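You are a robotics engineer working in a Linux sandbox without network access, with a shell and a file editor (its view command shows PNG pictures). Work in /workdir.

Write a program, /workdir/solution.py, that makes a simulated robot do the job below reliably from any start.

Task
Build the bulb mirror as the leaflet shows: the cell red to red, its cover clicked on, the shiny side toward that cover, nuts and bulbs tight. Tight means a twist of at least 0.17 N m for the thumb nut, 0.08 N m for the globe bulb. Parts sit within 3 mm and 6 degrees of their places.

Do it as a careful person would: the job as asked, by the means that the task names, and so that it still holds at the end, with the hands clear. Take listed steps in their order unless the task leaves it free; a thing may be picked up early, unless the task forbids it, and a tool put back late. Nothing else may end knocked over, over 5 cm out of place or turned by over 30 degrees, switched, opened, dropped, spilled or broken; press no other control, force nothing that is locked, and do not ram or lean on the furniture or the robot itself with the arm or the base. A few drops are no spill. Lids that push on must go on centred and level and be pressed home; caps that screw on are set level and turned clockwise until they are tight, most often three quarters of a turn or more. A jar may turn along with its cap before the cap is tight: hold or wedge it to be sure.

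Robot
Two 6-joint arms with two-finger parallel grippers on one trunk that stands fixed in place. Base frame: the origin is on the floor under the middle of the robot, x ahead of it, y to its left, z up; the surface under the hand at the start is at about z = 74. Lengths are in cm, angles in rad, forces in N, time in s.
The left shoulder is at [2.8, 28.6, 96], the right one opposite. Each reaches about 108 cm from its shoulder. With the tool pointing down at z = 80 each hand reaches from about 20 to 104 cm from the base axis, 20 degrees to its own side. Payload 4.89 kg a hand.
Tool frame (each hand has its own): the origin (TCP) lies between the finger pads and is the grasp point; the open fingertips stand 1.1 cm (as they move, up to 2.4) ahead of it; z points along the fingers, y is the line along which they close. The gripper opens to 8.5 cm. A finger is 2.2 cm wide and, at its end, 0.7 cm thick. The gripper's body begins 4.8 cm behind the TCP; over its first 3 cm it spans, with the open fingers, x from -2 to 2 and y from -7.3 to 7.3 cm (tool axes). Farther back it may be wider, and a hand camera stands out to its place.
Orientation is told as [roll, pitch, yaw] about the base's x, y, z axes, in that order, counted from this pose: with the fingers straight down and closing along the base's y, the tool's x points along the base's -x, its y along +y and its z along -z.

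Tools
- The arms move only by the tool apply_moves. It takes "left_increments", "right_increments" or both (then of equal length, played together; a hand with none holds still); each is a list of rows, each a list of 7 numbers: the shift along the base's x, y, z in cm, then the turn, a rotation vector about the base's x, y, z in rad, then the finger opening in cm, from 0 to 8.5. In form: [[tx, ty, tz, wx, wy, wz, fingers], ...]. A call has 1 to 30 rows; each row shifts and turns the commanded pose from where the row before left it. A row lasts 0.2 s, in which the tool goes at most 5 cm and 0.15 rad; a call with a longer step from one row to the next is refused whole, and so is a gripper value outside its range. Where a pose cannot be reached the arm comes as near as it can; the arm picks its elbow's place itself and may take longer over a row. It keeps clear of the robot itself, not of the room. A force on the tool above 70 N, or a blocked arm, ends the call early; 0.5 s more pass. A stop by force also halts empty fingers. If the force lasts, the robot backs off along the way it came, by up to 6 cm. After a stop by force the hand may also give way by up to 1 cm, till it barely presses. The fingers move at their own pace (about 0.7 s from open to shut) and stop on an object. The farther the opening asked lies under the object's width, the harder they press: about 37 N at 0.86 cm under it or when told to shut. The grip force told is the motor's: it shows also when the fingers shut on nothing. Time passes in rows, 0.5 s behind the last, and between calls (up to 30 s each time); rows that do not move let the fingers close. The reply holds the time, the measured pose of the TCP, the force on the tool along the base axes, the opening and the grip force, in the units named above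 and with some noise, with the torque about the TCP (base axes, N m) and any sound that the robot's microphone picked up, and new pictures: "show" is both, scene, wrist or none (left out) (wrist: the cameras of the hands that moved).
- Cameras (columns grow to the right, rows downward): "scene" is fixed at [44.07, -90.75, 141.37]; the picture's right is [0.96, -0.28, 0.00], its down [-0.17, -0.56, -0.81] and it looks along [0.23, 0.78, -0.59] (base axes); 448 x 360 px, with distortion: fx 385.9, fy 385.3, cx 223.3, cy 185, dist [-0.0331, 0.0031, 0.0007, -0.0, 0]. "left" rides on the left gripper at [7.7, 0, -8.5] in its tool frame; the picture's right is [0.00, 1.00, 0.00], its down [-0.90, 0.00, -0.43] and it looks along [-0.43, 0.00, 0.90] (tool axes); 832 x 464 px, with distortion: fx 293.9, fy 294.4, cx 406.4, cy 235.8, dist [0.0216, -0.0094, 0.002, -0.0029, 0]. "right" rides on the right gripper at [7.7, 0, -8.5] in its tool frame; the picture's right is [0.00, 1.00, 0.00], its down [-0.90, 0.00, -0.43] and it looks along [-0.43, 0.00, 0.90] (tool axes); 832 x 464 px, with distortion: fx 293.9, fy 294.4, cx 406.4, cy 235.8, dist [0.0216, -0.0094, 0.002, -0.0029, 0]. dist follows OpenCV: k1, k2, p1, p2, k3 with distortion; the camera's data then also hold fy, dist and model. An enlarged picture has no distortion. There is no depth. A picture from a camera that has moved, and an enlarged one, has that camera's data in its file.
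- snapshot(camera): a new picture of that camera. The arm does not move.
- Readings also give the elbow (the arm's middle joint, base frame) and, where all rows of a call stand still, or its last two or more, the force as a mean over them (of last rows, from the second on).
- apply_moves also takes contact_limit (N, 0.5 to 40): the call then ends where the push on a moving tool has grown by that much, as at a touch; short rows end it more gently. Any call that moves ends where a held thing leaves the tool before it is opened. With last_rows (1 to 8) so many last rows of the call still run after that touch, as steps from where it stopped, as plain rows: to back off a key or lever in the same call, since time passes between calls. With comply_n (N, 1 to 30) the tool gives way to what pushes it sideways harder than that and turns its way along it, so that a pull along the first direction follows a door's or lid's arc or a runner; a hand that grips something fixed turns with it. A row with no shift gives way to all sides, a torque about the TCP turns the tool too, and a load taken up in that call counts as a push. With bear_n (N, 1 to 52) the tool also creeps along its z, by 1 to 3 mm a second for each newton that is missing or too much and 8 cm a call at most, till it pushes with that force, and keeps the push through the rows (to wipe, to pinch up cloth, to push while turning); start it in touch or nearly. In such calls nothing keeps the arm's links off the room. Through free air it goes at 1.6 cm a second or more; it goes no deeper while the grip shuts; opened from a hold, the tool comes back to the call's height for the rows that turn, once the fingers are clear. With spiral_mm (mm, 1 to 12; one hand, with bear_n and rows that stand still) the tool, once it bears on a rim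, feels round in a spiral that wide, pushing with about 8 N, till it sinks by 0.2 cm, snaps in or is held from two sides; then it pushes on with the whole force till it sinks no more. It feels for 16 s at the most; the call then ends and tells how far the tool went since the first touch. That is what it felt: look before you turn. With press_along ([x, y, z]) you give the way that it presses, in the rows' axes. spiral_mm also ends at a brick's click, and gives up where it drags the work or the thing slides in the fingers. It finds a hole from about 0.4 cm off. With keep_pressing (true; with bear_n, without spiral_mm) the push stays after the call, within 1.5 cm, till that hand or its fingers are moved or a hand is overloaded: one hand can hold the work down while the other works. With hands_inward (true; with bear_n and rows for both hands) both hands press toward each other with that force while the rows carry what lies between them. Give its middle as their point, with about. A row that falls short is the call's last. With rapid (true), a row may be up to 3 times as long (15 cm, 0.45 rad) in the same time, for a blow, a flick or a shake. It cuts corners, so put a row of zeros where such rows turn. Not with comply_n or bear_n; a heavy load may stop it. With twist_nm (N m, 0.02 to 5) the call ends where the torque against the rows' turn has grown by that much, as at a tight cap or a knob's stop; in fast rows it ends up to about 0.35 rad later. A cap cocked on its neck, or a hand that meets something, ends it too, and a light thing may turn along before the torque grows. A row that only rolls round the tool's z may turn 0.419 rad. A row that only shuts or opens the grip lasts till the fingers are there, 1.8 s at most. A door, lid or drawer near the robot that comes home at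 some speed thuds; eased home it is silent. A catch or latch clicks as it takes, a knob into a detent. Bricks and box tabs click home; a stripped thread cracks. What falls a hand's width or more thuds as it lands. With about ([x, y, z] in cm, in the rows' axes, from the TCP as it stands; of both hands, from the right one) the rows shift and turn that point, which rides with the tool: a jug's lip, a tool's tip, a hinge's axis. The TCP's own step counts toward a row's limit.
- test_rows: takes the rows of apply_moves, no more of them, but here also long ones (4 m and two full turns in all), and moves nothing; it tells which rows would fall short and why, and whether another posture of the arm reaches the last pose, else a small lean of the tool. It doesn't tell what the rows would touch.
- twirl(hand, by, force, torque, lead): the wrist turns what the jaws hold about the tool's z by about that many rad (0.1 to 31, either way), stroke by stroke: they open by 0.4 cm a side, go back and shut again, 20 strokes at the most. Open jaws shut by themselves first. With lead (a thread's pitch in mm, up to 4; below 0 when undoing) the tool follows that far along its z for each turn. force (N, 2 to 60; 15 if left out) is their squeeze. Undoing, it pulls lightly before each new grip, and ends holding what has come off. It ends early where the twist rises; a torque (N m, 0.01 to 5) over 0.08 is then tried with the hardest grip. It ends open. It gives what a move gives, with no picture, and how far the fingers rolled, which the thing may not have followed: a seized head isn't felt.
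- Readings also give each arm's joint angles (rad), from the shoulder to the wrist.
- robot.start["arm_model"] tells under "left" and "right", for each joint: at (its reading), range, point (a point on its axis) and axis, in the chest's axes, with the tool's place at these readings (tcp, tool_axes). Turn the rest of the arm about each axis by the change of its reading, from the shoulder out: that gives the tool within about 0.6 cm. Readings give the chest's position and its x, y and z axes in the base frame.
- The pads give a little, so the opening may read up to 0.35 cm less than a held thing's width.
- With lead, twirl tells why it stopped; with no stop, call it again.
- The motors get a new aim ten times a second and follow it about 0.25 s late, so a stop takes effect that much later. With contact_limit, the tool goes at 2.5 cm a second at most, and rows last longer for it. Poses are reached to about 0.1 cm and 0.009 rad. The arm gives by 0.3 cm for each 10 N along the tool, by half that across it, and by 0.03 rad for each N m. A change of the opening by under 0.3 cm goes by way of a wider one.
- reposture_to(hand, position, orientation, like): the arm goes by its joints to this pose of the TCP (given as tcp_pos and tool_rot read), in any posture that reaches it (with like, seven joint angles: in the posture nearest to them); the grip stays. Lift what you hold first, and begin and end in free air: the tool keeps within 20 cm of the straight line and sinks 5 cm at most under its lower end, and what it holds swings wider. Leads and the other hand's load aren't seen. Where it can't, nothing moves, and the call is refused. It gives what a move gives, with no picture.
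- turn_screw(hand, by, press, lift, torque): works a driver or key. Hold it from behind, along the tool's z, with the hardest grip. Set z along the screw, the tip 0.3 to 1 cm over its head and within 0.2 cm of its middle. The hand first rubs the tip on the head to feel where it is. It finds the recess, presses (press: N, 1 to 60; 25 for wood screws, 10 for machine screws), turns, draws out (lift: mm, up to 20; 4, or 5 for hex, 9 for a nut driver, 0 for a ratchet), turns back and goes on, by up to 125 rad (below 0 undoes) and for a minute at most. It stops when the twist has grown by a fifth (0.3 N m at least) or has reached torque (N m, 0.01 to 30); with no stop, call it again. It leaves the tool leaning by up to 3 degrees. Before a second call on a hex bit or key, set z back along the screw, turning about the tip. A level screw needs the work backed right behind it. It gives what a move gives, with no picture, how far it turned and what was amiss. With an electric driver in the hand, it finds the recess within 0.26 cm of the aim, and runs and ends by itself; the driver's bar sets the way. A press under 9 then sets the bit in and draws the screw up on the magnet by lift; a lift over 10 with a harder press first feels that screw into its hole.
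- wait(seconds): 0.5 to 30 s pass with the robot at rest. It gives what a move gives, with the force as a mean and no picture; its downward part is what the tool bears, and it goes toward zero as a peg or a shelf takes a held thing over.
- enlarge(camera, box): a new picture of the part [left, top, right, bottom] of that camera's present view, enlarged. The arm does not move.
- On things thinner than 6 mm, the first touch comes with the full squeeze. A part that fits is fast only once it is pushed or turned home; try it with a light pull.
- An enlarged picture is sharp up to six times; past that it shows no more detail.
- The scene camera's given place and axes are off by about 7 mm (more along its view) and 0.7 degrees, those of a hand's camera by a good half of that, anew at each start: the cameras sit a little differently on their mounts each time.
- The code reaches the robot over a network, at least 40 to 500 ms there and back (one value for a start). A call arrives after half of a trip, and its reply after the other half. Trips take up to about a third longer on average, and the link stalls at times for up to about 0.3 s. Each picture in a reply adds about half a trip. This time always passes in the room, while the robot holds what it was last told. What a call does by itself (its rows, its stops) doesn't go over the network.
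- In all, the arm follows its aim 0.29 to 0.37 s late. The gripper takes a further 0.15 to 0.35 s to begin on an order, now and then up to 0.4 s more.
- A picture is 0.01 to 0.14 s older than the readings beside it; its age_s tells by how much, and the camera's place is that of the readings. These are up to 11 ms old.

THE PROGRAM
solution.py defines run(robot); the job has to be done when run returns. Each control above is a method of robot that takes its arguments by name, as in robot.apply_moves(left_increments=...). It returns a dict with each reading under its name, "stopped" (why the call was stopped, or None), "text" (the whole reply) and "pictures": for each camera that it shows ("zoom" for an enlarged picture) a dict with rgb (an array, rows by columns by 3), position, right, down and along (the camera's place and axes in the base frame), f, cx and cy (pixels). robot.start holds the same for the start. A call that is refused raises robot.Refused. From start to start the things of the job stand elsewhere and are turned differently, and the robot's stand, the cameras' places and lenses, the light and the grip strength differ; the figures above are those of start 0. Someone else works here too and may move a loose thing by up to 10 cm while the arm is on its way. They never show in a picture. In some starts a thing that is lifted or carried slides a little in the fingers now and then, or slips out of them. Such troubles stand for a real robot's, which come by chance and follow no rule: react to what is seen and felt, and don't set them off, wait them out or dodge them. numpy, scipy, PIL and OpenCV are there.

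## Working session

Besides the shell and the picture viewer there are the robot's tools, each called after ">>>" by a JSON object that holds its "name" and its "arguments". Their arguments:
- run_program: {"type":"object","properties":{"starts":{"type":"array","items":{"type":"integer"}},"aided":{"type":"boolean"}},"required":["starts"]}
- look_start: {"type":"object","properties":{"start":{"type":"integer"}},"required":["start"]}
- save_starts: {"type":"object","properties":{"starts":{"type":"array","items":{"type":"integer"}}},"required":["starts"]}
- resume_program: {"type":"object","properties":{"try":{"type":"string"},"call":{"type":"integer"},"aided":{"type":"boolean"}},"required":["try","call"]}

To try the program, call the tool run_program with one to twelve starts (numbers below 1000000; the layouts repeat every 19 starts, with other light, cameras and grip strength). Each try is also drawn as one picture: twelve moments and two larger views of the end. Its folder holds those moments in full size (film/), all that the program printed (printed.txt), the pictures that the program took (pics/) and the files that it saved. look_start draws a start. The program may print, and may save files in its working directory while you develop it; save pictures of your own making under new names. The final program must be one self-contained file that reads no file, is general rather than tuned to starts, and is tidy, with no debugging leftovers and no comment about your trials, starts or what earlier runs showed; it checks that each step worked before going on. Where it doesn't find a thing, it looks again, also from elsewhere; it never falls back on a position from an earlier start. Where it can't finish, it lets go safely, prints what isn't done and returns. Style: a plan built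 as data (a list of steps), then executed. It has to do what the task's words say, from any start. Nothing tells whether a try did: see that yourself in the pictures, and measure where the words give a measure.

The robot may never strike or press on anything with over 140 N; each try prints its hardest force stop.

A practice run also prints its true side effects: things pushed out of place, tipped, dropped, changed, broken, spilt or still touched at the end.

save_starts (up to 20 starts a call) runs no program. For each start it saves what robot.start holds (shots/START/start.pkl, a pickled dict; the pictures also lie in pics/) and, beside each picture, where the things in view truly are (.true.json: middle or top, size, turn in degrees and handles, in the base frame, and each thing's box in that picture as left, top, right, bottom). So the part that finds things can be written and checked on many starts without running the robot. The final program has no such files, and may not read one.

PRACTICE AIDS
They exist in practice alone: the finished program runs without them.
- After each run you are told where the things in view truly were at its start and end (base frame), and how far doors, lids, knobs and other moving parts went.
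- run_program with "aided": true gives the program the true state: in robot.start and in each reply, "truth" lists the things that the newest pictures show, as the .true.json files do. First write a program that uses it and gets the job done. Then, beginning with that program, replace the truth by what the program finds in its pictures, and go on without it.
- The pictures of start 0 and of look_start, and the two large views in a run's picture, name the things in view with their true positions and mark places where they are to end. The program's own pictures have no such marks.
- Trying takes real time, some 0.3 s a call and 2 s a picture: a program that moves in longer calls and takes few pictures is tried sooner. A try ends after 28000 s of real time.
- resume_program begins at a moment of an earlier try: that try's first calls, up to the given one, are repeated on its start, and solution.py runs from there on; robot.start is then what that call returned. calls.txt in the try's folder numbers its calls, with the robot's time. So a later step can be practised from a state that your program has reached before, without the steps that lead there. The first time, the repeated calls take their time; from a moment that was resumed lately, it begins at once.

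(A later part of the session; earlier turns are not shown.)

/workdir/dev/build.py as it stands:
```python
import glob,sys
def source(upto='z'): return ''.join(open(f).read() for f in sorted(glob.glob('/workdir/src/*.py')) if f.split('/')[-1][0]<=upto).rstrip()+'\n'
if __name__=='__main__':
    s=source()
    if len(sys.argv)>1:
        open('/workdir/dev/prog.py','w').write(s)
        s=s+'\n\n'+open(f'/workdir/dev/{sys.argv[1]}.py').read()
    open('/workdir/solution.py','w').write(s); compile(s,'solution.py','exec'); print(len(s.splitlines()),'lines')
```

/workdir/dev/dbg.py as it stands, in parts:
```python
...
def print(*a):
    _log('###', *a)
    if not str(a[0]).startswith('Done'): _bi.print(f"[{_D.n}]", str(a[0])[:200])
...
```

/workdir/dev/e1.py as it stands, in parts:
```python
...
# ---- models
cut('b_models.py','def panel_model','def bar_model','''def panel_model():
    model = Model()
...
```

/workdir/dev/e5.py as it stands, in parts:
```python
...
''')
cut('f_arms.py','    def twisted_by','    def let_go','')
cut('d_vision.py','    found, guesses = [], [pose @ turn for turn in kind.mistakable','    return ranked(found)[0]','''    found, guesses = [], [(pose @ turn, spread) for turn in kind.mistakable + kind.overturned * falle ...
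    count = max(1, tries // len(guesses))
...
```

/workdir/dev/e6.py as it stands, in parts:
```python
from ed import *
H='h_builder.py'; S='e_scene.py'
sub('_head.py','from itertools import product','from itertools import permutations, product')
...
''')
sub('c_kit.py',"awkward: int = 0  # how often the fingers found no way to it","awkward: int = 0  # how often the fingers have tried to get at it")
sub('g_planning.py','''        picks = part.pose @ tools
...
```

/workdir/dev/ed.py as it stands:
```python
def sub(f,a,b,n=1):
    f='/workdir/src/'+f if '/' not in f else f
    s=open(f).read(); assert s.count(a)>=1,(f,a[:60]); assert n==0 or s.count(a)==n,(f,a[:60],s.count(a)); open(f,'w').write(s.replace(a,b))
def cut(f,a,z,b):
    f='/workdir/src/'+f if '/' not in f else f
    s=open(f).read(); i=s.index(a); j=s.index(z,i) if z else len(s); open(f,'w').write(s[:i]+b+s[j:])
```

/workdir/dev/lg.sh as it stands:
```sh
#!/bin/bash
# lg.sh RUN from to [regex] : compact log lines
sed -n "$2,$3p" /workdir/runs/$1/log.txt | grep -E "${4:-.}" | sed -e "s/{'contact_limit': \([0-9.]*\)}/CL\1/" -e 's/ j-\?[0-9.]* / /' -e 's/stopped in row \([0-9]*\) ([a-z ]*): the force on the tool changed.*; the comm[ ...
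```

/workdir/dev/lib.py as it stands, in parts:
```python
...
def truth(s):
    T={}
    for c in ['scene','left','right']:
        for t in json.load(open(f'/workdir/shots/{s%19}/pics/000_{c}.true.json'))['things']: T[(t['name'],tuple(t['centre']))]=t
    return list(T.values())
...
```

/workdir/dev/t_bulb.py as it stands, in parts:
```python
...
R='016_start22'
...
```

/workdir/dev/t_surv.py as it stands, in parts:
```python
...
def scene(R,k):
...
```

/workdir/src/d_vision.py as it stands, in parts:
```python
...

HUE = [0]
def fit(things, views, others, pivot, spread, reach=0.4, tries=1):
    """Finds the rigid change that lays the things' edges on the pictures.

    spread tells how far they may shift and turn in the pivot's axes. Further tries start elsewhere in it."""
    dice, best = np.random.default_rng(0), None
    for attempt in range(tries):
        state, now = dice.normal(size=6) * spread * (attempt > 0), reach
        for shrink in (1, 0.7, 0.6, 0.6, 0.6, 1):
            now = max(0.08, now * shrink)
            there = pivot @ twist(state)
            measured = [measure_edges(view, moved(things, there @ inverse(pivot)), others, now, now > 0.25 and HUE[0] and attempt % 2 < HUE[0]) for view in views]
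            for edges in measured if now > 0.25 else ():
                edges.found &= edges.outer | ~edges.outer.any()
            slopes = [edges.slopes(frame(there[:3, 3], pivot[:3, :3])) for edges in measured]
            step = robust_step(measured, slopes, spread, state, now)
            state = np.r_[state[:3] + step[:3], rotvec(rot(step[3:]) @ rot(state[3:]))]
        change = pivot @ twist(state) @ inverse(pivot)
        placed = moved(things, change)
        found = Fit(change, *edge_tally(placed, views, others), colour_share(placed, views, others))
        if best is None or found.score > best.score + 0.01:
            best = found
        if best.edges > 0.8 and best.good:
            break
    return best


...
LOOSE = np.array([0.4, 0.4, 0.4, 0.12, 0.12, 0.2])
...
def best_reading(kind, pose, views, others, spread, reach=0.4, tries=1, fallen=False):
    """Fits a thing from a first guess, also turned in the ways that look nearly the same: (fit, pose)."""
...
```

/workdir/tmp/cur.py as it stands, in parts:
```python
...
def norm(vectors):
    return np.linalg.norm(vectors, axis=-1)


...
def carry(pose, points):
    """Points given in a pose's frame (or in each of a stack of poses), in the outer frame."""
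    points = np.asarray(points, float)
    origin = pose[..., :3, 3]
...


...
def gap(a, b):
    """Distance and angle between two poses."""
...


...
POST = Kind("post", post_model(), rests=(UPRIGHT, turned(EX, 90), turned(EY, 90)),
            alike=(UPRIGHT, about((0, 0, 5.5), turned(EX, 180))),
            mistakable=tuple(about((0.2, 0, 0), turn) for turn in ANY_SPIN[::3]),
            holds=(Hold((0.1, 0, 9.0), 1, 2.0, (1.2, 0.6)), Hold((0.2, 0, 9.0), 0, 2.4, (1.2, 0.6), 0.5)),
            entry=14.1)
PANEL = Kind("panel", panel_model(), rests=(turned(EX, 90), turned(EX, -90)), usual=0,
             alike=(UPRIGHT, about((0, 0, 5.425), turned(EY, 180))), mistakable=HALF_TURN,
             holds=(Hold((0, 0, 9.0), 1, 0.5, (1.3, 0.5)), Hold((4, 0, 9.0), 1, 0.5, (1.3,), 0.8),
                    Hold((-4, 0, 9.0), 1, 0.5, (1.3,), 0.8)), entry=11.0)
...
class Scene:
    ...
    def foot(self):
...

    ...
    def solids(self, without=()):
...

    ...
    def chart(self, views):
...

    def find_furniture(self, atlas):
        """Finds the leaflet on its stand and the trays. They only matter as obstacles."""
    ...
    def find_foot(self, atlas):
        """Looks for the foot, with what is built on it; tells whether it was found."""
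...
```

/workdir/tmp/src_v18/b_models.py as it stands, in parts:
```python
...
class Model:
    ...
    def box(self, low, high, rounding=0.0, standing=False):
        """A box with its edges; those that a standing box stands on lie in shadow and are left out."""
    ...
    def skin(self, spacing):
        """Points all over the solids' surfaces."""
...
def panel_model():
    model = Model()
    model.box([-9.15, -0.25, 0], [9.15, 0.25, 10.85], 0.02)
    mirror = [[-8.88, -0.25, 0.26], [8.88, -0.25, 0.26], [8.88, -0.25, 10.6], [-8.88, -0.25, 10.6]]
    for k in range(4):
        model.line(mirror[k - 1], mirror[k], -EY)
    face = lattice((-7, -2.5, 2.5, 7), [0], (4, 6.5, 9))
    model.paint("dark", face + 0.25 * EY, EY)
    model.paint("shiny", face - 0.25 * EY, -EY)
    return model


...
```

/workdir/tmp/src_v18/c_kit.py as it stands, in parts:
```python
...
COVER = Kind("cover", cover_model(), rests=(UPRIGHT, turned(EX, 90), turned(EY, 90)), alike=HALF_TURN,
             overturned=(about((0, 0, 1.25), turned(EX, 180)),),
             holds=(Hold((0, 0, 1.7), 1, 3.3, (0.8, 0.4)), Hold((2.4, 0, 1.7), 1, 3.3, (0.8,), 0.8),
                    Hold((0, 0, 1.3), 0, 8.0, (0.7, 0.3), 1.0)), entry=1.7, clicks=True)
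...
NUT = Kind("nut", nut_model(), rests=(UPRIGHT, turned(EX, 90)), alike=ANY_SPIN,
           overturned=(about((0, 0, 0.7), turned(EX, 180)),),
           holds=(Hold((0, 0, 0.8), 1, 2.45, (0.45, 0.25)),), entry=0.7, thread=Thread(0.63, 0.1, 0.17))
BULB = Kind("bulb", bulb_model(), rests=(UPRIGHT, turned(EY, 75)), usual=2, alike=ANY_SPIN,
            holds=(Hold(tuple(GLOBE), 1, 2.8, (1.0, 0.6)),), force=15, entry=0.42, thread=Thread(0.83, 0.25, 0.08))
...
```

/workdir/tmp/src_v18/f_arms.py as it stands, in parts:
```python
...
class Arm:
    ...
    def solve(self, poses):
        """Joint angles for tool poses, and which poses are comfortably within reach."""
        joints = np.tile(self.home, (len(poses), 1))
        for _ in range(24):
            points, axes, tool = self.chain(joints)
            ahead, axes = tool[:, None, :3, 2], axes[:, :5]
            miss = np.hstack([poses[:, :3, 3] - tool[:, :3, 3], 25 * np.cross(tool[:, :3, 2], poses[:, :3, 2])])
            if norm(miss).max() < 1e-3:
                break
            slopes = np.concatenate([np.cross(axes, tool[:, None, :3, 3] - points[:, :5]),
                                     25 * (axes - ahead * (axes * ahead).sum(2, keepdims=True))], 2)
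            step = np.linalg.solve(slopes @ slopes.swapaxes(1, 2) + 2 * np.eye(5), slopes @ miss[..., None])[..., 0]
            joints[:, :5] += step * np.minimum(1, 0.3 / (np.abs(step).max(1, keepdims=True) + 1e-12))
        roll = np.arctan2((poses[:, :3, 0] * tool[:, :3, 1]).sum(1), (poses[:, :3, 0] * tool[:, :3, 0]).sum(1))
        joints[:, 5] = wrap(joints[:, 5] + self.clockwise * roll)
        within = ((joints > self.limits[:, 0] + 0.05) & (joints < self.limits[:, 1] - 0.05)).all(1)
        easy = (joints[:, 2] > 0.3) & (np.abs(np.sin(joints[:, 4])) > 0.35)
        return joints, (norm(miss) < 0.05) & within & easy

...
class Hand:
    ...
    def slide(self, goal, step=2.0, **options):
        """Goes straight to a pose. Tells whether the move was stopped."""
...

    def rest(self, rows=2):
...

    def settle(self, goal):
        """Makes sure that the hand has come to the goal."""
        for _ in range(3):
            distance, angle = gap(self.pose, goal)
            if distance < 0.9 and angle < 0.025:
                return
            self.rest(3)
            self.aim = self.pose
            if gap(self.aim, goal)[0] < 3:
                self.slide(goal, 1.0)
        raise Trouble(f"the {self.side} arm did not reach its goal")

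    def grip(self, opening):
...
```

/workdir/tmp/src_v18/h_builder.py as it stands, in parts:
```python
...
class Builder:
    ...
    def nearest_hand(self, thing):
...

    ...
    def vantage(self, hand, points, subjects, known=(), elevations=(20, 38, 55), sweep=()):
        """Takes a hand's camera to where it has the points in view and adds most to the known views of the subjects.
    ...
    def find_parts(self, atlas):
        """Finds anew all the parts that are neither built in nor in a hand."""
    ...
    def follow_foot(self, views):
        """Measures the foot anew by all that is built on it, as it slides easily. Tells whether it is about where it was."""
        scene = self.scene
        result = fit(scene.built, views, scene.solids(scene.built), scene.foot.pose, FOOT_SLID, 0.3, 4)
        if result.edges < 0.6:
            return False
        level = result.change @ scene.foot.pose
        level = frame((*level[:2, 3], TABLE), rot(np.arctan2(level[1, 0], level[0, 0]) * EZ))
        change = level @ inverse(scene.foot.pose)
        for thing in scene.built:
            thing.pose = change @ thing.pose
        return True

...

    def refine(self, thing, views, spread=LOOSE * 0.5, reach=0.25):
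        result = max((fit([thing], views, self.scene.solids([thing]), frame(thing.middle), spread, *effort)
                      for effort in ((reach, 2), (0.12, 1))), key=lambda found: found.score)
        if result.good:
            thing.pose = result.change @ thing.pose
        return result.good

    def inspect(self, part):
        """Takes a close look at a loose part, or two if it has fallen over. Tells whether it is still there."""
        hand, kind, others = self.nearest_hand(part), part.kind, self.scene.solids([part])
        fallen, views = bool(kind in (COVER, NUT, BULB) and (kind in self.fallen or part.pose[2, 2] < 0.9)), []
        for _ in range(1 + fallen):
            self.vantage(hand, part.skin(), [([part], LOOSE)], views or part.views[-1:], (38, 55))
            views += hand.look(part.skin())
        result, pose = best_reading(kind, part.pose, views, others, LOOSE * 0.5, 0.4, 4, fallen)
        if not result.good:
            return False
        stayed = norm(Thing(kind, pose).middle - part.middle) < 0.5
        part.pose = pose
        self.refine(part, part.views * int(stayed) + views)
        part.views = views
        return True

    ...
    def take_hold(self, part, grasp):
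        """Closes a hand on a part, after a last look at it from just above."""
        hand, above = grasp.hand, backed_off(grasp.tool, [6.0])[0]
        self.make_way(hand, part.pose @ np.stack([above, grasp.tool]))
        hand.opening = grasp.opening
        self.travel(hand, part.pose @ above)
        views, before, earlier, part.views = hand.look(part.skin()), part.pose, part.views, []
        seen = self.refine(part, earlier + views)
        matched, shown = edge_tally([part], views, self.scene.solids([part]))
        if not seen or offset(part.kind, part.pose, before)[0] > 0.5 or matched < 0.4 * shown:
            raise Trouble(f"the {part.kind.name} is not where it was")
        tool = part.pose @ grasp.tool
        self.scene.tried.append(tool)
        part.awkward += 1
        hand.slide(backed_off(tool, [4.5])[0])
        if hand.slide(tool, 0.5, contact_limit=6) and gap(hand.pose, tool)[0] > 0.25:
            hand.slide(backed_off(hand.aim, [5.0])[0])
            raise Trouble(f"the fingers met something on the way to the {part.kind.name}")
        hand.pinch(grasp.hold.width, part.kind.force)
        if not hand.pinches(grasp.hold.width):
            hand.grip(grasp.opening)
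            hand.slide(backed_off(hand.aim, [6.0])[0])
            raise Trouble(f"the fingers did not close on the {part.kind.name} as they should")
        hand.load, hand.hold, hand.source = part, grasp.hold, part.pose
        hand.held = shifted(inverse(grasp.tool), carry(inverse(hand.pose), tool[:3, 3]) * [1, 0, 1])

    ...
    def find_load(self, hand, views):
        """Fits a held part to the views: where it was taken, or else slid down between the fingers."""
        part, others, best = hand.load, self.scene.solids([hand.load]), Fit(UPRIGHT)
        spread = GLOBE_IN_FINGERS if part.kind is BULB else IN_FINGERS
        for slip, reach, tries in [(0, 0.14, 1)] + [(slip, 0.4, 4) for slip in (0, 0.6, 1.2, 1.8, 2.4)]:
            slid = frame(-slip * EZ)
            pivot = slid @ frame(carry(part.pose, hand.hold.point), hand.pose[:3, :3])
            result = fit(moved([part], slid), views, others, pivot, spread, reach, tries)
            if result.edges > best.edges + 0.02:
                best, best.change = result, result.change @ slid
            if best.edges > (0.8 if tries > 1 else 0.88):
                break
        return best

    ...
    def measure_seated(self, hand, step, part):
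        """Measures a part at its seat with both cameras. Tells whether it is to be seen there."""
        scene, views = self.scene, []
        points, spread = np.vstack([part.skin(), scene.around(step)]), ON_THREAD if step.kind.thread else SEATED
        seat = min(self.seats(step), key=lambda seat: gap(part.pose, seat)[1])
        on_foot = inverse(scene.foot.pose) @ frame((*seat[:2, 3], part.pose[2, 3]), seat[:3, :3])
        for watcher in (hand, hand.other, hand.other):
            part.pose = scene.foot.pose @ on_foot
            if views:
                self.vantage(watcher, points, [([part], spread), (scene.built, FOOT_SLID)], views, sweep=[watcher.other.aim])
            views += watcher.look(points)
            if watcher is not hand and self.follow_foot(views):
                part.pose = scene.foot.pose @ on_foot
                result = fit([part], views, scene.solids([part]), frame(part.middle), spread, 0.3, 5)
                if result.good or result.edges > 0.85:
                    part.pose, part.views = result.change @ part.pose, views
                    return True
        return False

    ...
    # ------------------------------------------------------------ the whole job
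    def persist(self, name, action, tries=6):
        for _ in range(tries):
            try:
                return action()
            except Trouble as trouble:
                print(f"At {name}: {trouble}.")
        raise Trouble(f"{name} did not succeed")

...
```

```bash
cd /workdir/dev && export OMP_NUM_THREADS=1 OPENBLAS_NUM_THREADS=1 && python st_insp.py 'inspect>best' | grep -v far | cut -c1-60 && python - <<'E'
from ed import *
sub('d_vision.py','HUE = [0]\n','')
sub('d_vision.py','now > 0.25 and HUE[0] and attempt % 2 < HUE[0]) for view in views]','now > 0.25 and attempt % 2 == 0)\n                        for view in views]')
sub('d_vision.py',"* spread * (attempt > 0), reach","* spread * (attempt > 1), reach")
sub('d_vision.py',"Further tries start elsewhere in it.\"\"\"","The tries begin by hue and by brightness\n    in turn; from the third on, they start elsewhere in the spread.\"\"\"")
sub('b_models.py','''    model.box([-9.15, -0.25, 0], [9.15, 0.25, 10.85], 0.02)
    mirror = [[-8.88, -0.25, 0.26], [8.88, -0.25, 0.26], [8.88, -0.25, 10.6], [-8.88, -0.25, 10.6]]''','''    model.box([-9.16, -0.25, 0], [9.16, 0.25, 10.9], 0.14)
    mirror = [[-8.85, -0.25, 0.2], [8.85, -0.25, 0.2], [8.85, -0.25, 10.7], [-8.85, -0.25, 10.7]]''')
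sub('c_kit.py','5.425','5.45')
sub('f_arms.py','easy = (joints[:, 2] > 0.3) & (','easy = (joints[:, 2] > 0.3) & (joints[:, 2] < 2.66) & (')
sub('f_arms.py','''        for _ in range(3):
            distance, angle = gap(self.pose, goal)
            if distance < 0.9 and angle < 0.025:
                return
            self.rest(3)
            self.aim = self.pose
            if gap(self.aim, goal)[0] < 3:
                self.slide(goal, 1.0)
        raise''','''        for _ in range(3):
            distance, angle = gap(self.pose, goal)
            if distance < 0.9 and angle < 0.025:
                return
            self.rest(3)
            self.aim = self.pose
            if gap(self.aim, goal)[0] < 3:
                self.slide(goal, 1.0)
        self.aim = self.pose
        raise''')
sub('h_builder.py','FOOT_SLID, 0.3, 4)','FOOT_SLID, 0.3, 5)')
sub('h_builder.py','((reach, 2), (0.12, 1))','((reach, 3), (0.12, 1))')
sub('h_builder.py','spread=LOOSE * 0.5, reach=0.25','spread=LOOSE * 0.5, reach=0.3')
sub('h_builder.py','[(slip, 0.4, 4) for slip','[(slip, 0.4, 5) for slip')
sub('h_builder.py','spread, 0.3, 5)\n                if','spread, 0.3, 6)\n                if')
cut('h_builder.py','    def inspect(self, part):','        stayed = norm(','''    def inspect(self, part):
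        """Looks closely at a loose part, from further sides till it is clear how it lies. Tells whether it is still there."""
        hand, kind, others = self.nearest_hand(part), part.kind, self.scene.solids([part])
        fallen, views = bool(kind in (COVER, NUT, BULB) and (kind in self.fallen or part.pose[2, 2] < 0.9)), []
        for look, clear in enumerate((0.8, 0.74, 0.5)):
            self.vantage(hand, part.skin(), [([part], LOOSE)], views or part.views[-1:], (38, 55))
            views += hand.look(part.skin())
            result, pose = best_reading(kind, part.pose, views, others, LOOSE * 0.5, 0.4, 6, fallen)
            if result.colour < 0.2 or result.edges > clear and look >= fallen:
                break
        if not result.good:
            return False
''')
sub('h_builder.py','''        views, before, earlier, part.views = hand.look(part.skin()), part.pose, part.views, []
''','''        views, before, earlier, part.views = hand.look(part.skin()), part.pose, part.views, []
        part.awkward += 1
''')
sub('h_builder.py','''        self.scene.tried.append(tool)
        part.awkward += 1
''','''        self.scene.tried.append(tool)
''')
sub('h_builder.py','action, tries=6)','action, tries=8)')
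E
python t_insp.py 2>&1 | head -4; cat t_surv.py
```

```text
cell 24 [0.9  0.92 0.94 0.95] low: [(0.85, np.float64(0.4), 
cover 21 [0.7  0.79 0.84 0.89] low: [(0.2, np.float64(5.15),
post 54 [0.8  0.82 0.96 0.98] low: [(0.79, np.float64(0.13),
panel 42 [0.58 0.67 0.88 0.95] low: [(0.48, np.float64(0.33)
light bar 18 [0.89 0.93 0.94 0.97] low: [(0.86, np.float64(1
nut 45 [0.39 0.9  0.93 0.95] low: [(0.0, np.float64(8.3), '0
bulb 53 [0.88 0.93 0.94 0.95] low: [(0.87, np.float64(0.04),
true e0.98(330) c0.93 [48.34 39.68 80.02] -171.3
8 L 32 27 /32 ['0.79', '0.82', '0.71', '0.68', '0.68'] 1.0s
8 L .6 29 /32 ['0.66', '0.79', '0.81'] 0.4s
24 .5 26 /32 ['0.69', '0.65', '0.69', '0.83', '0.58', '0.72'] 1.0s
from und import *
def scene(R,k):
    d=und(R,k); S=Scene(); S.low,S.high=d['low'],d['high']; S.furniture,S.built=d['furniture'],d['built']; return S,S.chart(d['views']),d
if __name__=='__main__':
  for R in ('017_start29','016_start24'):
    S,A,d=scene(R,2)
    for kind in (COVER,PANEL,POST): S.find_parts(kind,A,d['missing'][kind] if 0 else 1+(kind is POST))
    for anyhow in (False,True):
        for p in S.guesses(BAR,A,1,anyhow)[:5]:
            r,q=best_reading(BAR,p,A.views,S.solids(),LOOSE,.6,5); print(R,anyhow,Thing(BAR,p).middle,round(yaw(p)),round(p[2,2]),'->',Thing(BAR,q).middle,round(yaw(q)),np.degrees(angle_between(q[:3,2],EZ)).round(),f'{r.edges:.2f}({r.shown:.0f}) {r.colour:.2f}')
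```

```bash
cd /workdir/dev && export OMP_NUM_THREADS=1 OPENBLAS_NUM_THREADS=1 && python - <<'E'
from ed import *
sub('h_builder.py','for look, clear in enumerate((0.8, 0.74, 0.5)):','for look, (reach, clear) in enumerate(((0.4, 0.8), (0.6, 0.74), (0.5, 0.5))):')
sub('h_builder.py','LOOSE * 0.5, 0.4, 6, fallen)','LOOSE * 0.5, reach, 6, fallen)')
E
cat > t_all_surv.py <<'E'
from t_vant import *
import multiprocessing as mp,re
cv2.setNumThreads(1)
NAMES = {'foot': 'mirror foot', 'post': 'grooved post', 'cover': 'battery cover', 'cell': 'battery cell', 'bulb': 'globe bulb', 'nut': 'thumb nut', 'panel': 'mirror panel'}
def job(R):
    d=und(R,2); b=Builder(Rb); S=b.scene; S.low,S.high=d['low'],d['high']; b.missing=d['missing']; t0=time.process_time()
    A=S.chart(d['views']); S.find_furniture(A); S.find_foot(A); b.find_parts(A); T=truth(int(R.split('start')[1])); o=f'{R} {time.process_time()-t0:.0f}s n{len(S.loose)} fur{[round(gap(a.pose,c.pose)[0],1) if a.kind is c.kind else "X" for a,c in zip(S.furniture,d["furniture"])]} foot{gap(S.foot.pose,d["built"][0].pose)[0]:.2f}'
    for t in S.loose:
        m=t.kind.model.solids; lo,hi=(m[:,1:4]-m[:,4:7]).min(0),(m[:,1:4]+m[:,4:7]).max(0); c=carry(t.pose,(lo+hi)/2)
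        tr=min([u for u in T if u['name']==NAMES.get(t.kind.name,t.kind.name)],key=lambda u:norm(u['centre']-c),default=None)
        if tr is None: continue
        e=norm(tr['centre']-c); dy=abs((yaw(t.pose)-tr['yaw']+180)%360-180) if t.kind in(POST,PANEL) else 0
        if e>.55 or dy>8: o+=f' {t.kind.name}:{e:.1f}/{dy:.0f}'
    return o
Rs=[os.path.basename(r) for r in sorted(glob.glob('/workdir/runs/'+(sys.argv[1] if sys.argv[1:] else '01[678]')+'_*'))]
with mp.Pool(3) as p:
    for o in p.imap(job,Rs): print(o,flush=True)
E
timeout 570 python t_all_surv.py
```

```text
016_start20 39s n11 fur[np.float64(0.3), np.float64(0.4), np.float64(0.4)] foot0.00
016_start22 35s n11 fur[np.float64(0.2), np.float64(0.3), np.float64(0.3)] foot0.00
016_start23 36s n11 fur[np.float64(0.5), np.float64(0.3), np.float64(0.3)] foot0.00
016_start24 33s n11 fur[np.float64(0.3), np.float64(0.6), np.float64(0.4)] foot0.00
017_start25 34s n11 fur[np.float64(0.3), 'X', np.float64(0.4)] foot0.00
017_start26 40s n11 fur[np.float64(0.4), np.float64(0.6), np.float64(0.4)] foot0.00 bulb:1.0/0
017_start28 37s n11 fur[np.float64(0.5), np.float64(0.3), np.float64(0.4)] foot0.00
017_start29 37s n11 fur[np.float64(0.7), np.float64(0.9), np.float64(0.3)] foot0.00
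018_start30 42s n11 fur[np.float64(0.2), np.float64(0.5), np.float64(0.7)] foot0.00
018_start31 35s n11 fur[np.float64(0.5), np.float64(0.6), np.float64(0.8)] foot0.00
018_start33 40s n11 fur[np.float64(0.2), np.float64(0.3), np.float64(1.0)] foot0.00
018_start34 37s n11 fur[np.float64(0.2), np.float64(0.8), np.float64(0.4)] foot0.01
018_start35 34s n11 fur[np.float64(0.3), np.float64(0.7), np.float64(0.1)] foot0.00
018_start36 37s n11 fur[np.float64(0.2), np.float64(0.6), np.float64(0.3)] foot0.00
018_start37 34s n11 fur[np.float64(0.2), np.float64(0.4), np.float64(0.4)] foot0.00
018_start44 31s n11 fur[np.float64(0.1), np.float64(0.8), np.float64(0.6)] foot0.00
```

```bash
cd /workdir && n=$(grep -n "fingers met something" runs/018_start30/log.txt | cut -d: -f1); dev/lg.sh 018_start30 $((n-16)) $((n+22)) . 210;  n=$(grep -n "bulb is looked" runs/018_start30/log.txt | cut -d: -f1); dev/lg.sh 018_start30 $((n-5)) $((n+1)) . 210; grep -E "^ +bulb at" runs/018_start30/log.txt
```

```text
  FIT171 bulb 2v e0.88(86) c0.68 moved 0.14/1.6 at [58.53  0.23 91.31] yaw -2.8 tilt 1.6 TRUE d[-0.03  0.07 -0.01] yaw 96.0 tilt 0 screw>measure_seated>fit
### Done: the middle bulb.
563 t1196 r 12r  [35.41,-15.86,95.92] e0.45/0.009 F[0.1,0.2,0.6] M[0.02,0.0,0.0] w8.49/0.0 vantage>travel>follow  
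564 r enlarge [332,171,471,249] choose_part>inspect>look
  FIT172 bulb 1v e0.96(66) c0.74 moved 0.14/0.0 at [40.39 -7.21 76.21] yaw 0.0 tilt 0.0 TRUE d[ 0.01  0.11 -0.01] yaw 134.0 tilt 0 inspect>best_reading>fit
  FIT173 bulb 1v e0.94(66) c0.74 moved 0.12/0.3 at [40.38 -7.22 76.24] yaw -0.0 tilt 0.3 TRUE d[ 0.02  0.12 -0.04] yaw 134.0 tilt 0 inspect>best_reading>fit
  FIT174 bulb 9v e0.95(92) c0.91 moved 0.01/0.3 at [40.39 -7.2  76.21] yaw -0.0 tilt 0.3 TRUE d[ 0.01  0.1  -0.01] yaw 134.0 tilt 0 inspect>refine>fit
  FIT175 bulb 9v e0.95(92) c0.91 moved 0.01/0.3 at [40.39 -7.2  76.21] yaw -0.0 tilt 0.3 TRUE d[ 0.01  0.1  -0.01] yaw 134.0 tilt 0 inspect>refine>fit
  GRASP176 bulb right cost 0.43 hold0 open 4.3 lean 0.00/0.00
565 t1209 r 11r  [40.48,-7.34,84.49] e0.21/0.011 F[-0.4,0.1,0.6] M[-0.01,0.06,0.0] w4.34/0.0 take_hold>travel>follow  
566 r enlarge [332,196,471,283] fetch>take_hold>look
  FIT177 bulb 2v e0.95(124) c0.86 moved 0.05/0.2 at [40.41 -7.18 76.18] yaw 0.0 tilt 0.0 TRUE d[-0.01  0.08  0.02] yaw 134.0 tilt 0 take_hold>refine>fit
  FIT178 bulb 2v e0.95(124) c0.86 moved 0.05/0.2 at [40.41 -7.18 76.18] yaw 0.0 tilt 0.0 TRUE d[-0.01  0.08  0.02] yaw 134.0 tilt 0 take_hold>refine>fit
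567 t1211 r 2r  [40.42,-7.15,83.09] e0.23/0.011 F[-0.1,-0.4,-0.2] M[0.02,0.02,0.01] w4.34/0.1 fetch>take_hold  
568 t1214 r 11r CL6 [40.43,-7.02,78.98] e0.64/0.011 F[-0.3,-0.1,1.6] M[0.03,-0.03,-0.01] w4.37/0.7 fetch>take_hold STOP 11 the force on the tool c 
569 t1215 r 4r  [40.39,-7.11,83.89] e0.14/0.003 F[0.1,0.1,0.0] M[0.02,0.03,0.0] w4.3/0.0 fetch>take_hold  
### At the second bulb: the fingers met something on the way to the bulb.
570 t1217 r 3r  [40.39,-7.11,83.88] e0.03/0.002 F[0.0,0.5,1.2] M[-0.02,-0.02,-0.01] w8.51/0.0 inspect>vantage>grip  
571 t1222 r 16r  [52.5,-29.99,90.1] e0.04/0.004 F[0.2,0.1,0.2] M[0.03,0.0,0.0] w8.51/0.0 vantage>travel>follow  
572 r enlarge [331,164,470,247] choose_part>inspect>look
  FIT179 bulb 1v e0.96(64) c0.79 moved 0.11/0.0 at [ 56.16 -26.88  76.65] yaw -0.0 tilt 0.0 TRUE d[-0.06 -0.02  0.05] yaw 156.0 tilt 0 inspect>best_reading>fit
  FIT180 bulb 1v e0.96(64) c0.79 moved 0.19/9.1 at [ 56.15 -26.89  76.67] yaw 0.1 tilt 0.1 TRUE d[-0.05 -0.01  0.03] yaw 156.0 tilt 0 inspect>best_reading>fit
  FIT181 bulb 9v e0.86(138) c0.94 moved 0.11/0.2 at [ 56.11 -26.93  76.73] yaw -0.0 tilt 0.2 TRUE d[-0.01  0.03 -0.03] yaw 156.0 tilt 0 inspect>refine>fit
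  FIT182 bulb 9v e0.86(138) c0.94 moved 0.11/0.2 at [ 56.11 -26.93  76.73] yaw -0.0 tilt 0.2 TRUE d[-0.01  0.03 -0.03] yaw 156.0 tilt 0 inspect>refine>fit
  GRASP183 bulb right cost 0.20 hold0 open 4.3 lean 0.00/0.00
573 t1234 r 12r  [56.04,-26.98,84.95] e0.07/0.002 F[0.1,0.2,-0.8] M[0.0,0.01,-0.01] w4.34/0.1 take_hold>travel>follow  
574 r enlarge [330,198,468,285] fetch>take_hold>look
  FIT184 bulb 2v e0.96(121) c0.89 moved 0.06/0.3 at [ 56.14 -26.91  76.69] yaw -0.0 tilt 0.1 TRUE d[-0.04  0.01  0.01] yaw 156.0 tilt 0 take_hold>refine>fit
  FIT185 bulb 2v e0.96(121) c0.89 moved 0.06/0.3 at [ 56.14 -26.91  76.69] yaw -0.0 tilt 0.1 TRUE d[-0.04  0.01  0.01] yaw 156.0 tilt 0 take_hold>refine>fit
575 t1236 r 2r  [56.15,-26.89,83.41] e0.04/0.005 F[-0.2,0.9,-0.9] M[-0.02,0.01,-0.01] w4.34/0.1 fetch>take_hold  
576 t1238 r 11r CL6 [56.25,-26.96,78.91] e0.13/0.005 F[0.5,-0.1,-0.5] M[-0.01,-0.05,0.01] w4.34/0.0 fetch>take_hold  
577 t1240 r 3r  [56.35,-27.01,78.93] e0.14/0.005 F[0.8,-0.9,0.3] M[0.03,-0.01,0.0] w2.75/16.5 take_hold>pinch>grip  
578 t1242 r 5r CL15 [56.29,-26.96,80.39] e0.03/0.005 F[-0.9,-0.7,0.7] M[0.02,-0.01,-0.03] w2.75/16.9 fetch>lift  
579 t1243 r 3r  [56.18,-26.91,81.91] e0.12/0.005 F[0.0,-0.2,-0.3] M[0.0,0.0,0.0] w2.75/16.8 fetch>lift  
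580 t1247 l 13r  [47.89,41.92,107.87] e0.19/0.004 F[0.5,-0.5,-0.4] M[0.0,0.03,0.01] w3.64/0.0 park>leave>follow  
581 t1252 r 19r  [58.4,-4.76,97.75] e0.13/0.004 F[0.4,-0.2,-0.4] M[0.02,0.02,-0.01] w2.75/17.1 insert>travel>follow  
582 r enlarge [326,238,465,359] insert>measure_load>look
583 t1254 l 3r  [47.92,41.91,107.86] e0.03/0.004 F[-0.1,-0.1,0.4] M[-0.01,0.03,0.02] w8.5/0.0 measure_load>vantage>grip  
584 t1264 l 30r  [62.27,15.86,115.13] e0.18/0.011 F[-0.3,0.7,0.5] M[0.02,-0.01,-0.01] w8.5/0.0 vantage>travel>follow  
  FIT196 bulb 2v e0.93(86) c0.78 moved 0.10/0.6 at [58.26 -4.98 91.38] yaw -3.0 tilt 0.6 TRUE d[ 0.04  0.08 -0.08] yaw -140.0 tilt 0 screw>measure_seated>fit
### Done: the second bulb.
640 t1367 r 3r  [58.2,-4.93,98.65] e0.01/0.000 F[-0.6,0.2,-0.1] M[-0.01,0.0,-0.02] w8.51/0.1 inspect>vantage>grip  
641 t1370 r 11r  [44.86,-8.93,89.59] e0.14/0.003 F[0.1,1.2,-0.6] M[0.0,0.01,-0.01] w8.51/0.1 vantage>travel>follow  
642 r enlarge [329,167,468,248] choose_part>inspect>look
### The bulb is looked for anew.
643 t1375 l 18r  [41.12,44.1,112.15] e0.22/0.009 F[-0.7,0.8,-0.1] M[0.02,0.0,0.02] w8.5/0.0 overview>travel>follow  
     bulb at [ 56.43 -27.15  76.76] yaw 0.0 tilt 0.0 TRUE d[-0.33  0.25 -0.06] yaw 156.0 tilt 0
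     bulb at [66.36  7.12 76.26] yaw -0.0 tilt 0.0 TRUE d[-0.26  0.28 -0.06] yaw 92.0 tilt 0
     bulb at [40.71 -7.41 76.25] yaw -0.0 tilt 3.5 TRUE d[-0.31  0.31 -0.05] yaw 134.0 tilt 0
     bulb at [66.07  7.28 76.2 ] yaw -0.0 tilt 0.0 TRUE d[ 0.03  0.12 -0.  ] yaw 92.0 tilt 0
     bulb at [ 56.15 -27.1   76.72] yaw 0.1 tilt 9.1 TRUE d[-0.05  0.2  -0.02] yaw 156.0 tilt 0
     bulb at [40.38 -7.16 76.35] yaw -0.0 tilt 0.0 TRUE d[ 0.02  0.06 -0.15] yaw 134.0 tilt 0
     bulb at [58.49  0.22 91.37] yaw -92.8 tilt 0.0 TRUE d[ 0.01  0.08 -0.07] yaw 96.0 tilt 0
     bulb at [58.24 -4.97 91.37] yaw -92.8 tilt 0.0 TRUE d[ 0.06  0.07 -0.07] yaw -140.0 tilt 0
     bulb at [39.55 -5.41 75.29] yaw 117.4 tilt 70.4 TRUE d[-0.05  0.01 -0.09] yaw 163.0 tilt 74
```

```bash
cd /workdir/dev && export OMP_NUM_THREADS=1 OPENBLAS_NUM_THREADS=1 && (for n in 6 0 2; do (timeout 560 python fake.py $n > ../tmp/fake$n.txt 2>&1 &) ; done; sleep 5; while pgrep -f fake.py >/dev/null; do sleep 5; done; for n in 6 0 2; do grep -v "regrip\|^Done" ../tmp/fake$n.txt | tail -5 | cut -c1-200; done); cd ..; python dev/build.py dbg
```

```text
  grasp nut right cost 0.54 hold0 open 4.0 lean 0.05/0.00 5.0s t=607 calls 323 pics 114 cpu 89
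  grasp bulb right cost 0.35 hold0 open 4.3 lean 0.00/0.00 19.5s t=783 calls 409 pics 132 cpu 131
  grasp bulb right cost 0.18 hold0 open 4.3 lean 0.00/0.00 10.0s t=895 calls 470 pics 147 cpu 154
  grasp bulb right cost 0.01 hold0 open 4.3 lean 0.00/0.00 5.2s t=1021 calls 533 pics 162 cpu 173
end t=1149 calls 596 pics 176 cpu 184
  grasp nut right cost 0.14 hold0 open 4.0 lean 0.07/0.00 4.4s t=603 calls 325 pics 113 cpu 82
  grasp bulb right cost 0.48 hold0 open 4.3 lean 0.00/0.00 30.4s t=781 calls 412 pics 131 cpu 126
  grasp bulb right cost 0.35 hold0 open 4.3 lean 0.00/0.00 28.7s t=896 calls 475 pics 146 cpu 165
  grasp bulb right cost 0.16 hold0 open 4.3 lean 0.00/0.00 5.1s t=1011 calls 537 pics 161 cpu 181
end t=1142 calls 602 pics 175 cpu 189
  grasp nut right cost 1.12 hold0 open 4.0 lean 0.17/0.17 4.7s t=614 calls 327 pics 115 cpu 89
  grasp bulb right cost 1.13 hold0 open 4.3 lean 0.17/0.17 6.1s t=803 calls 415 pics 133 cpu 113
  grasp bulb left cost 0.41 hold0 open 4.3 lean 0.00/0.00 16.6s t=918 calls 479 pics 148 cpu 143
  grasp bulb right cost 0.27 hold0 open 4.3 lean 0.00/0.00 11.4s t=1041 calls 544 pics 163 cpu 167
end t=1176 calls 611 pics 177 cpu 179
2231 lines
```

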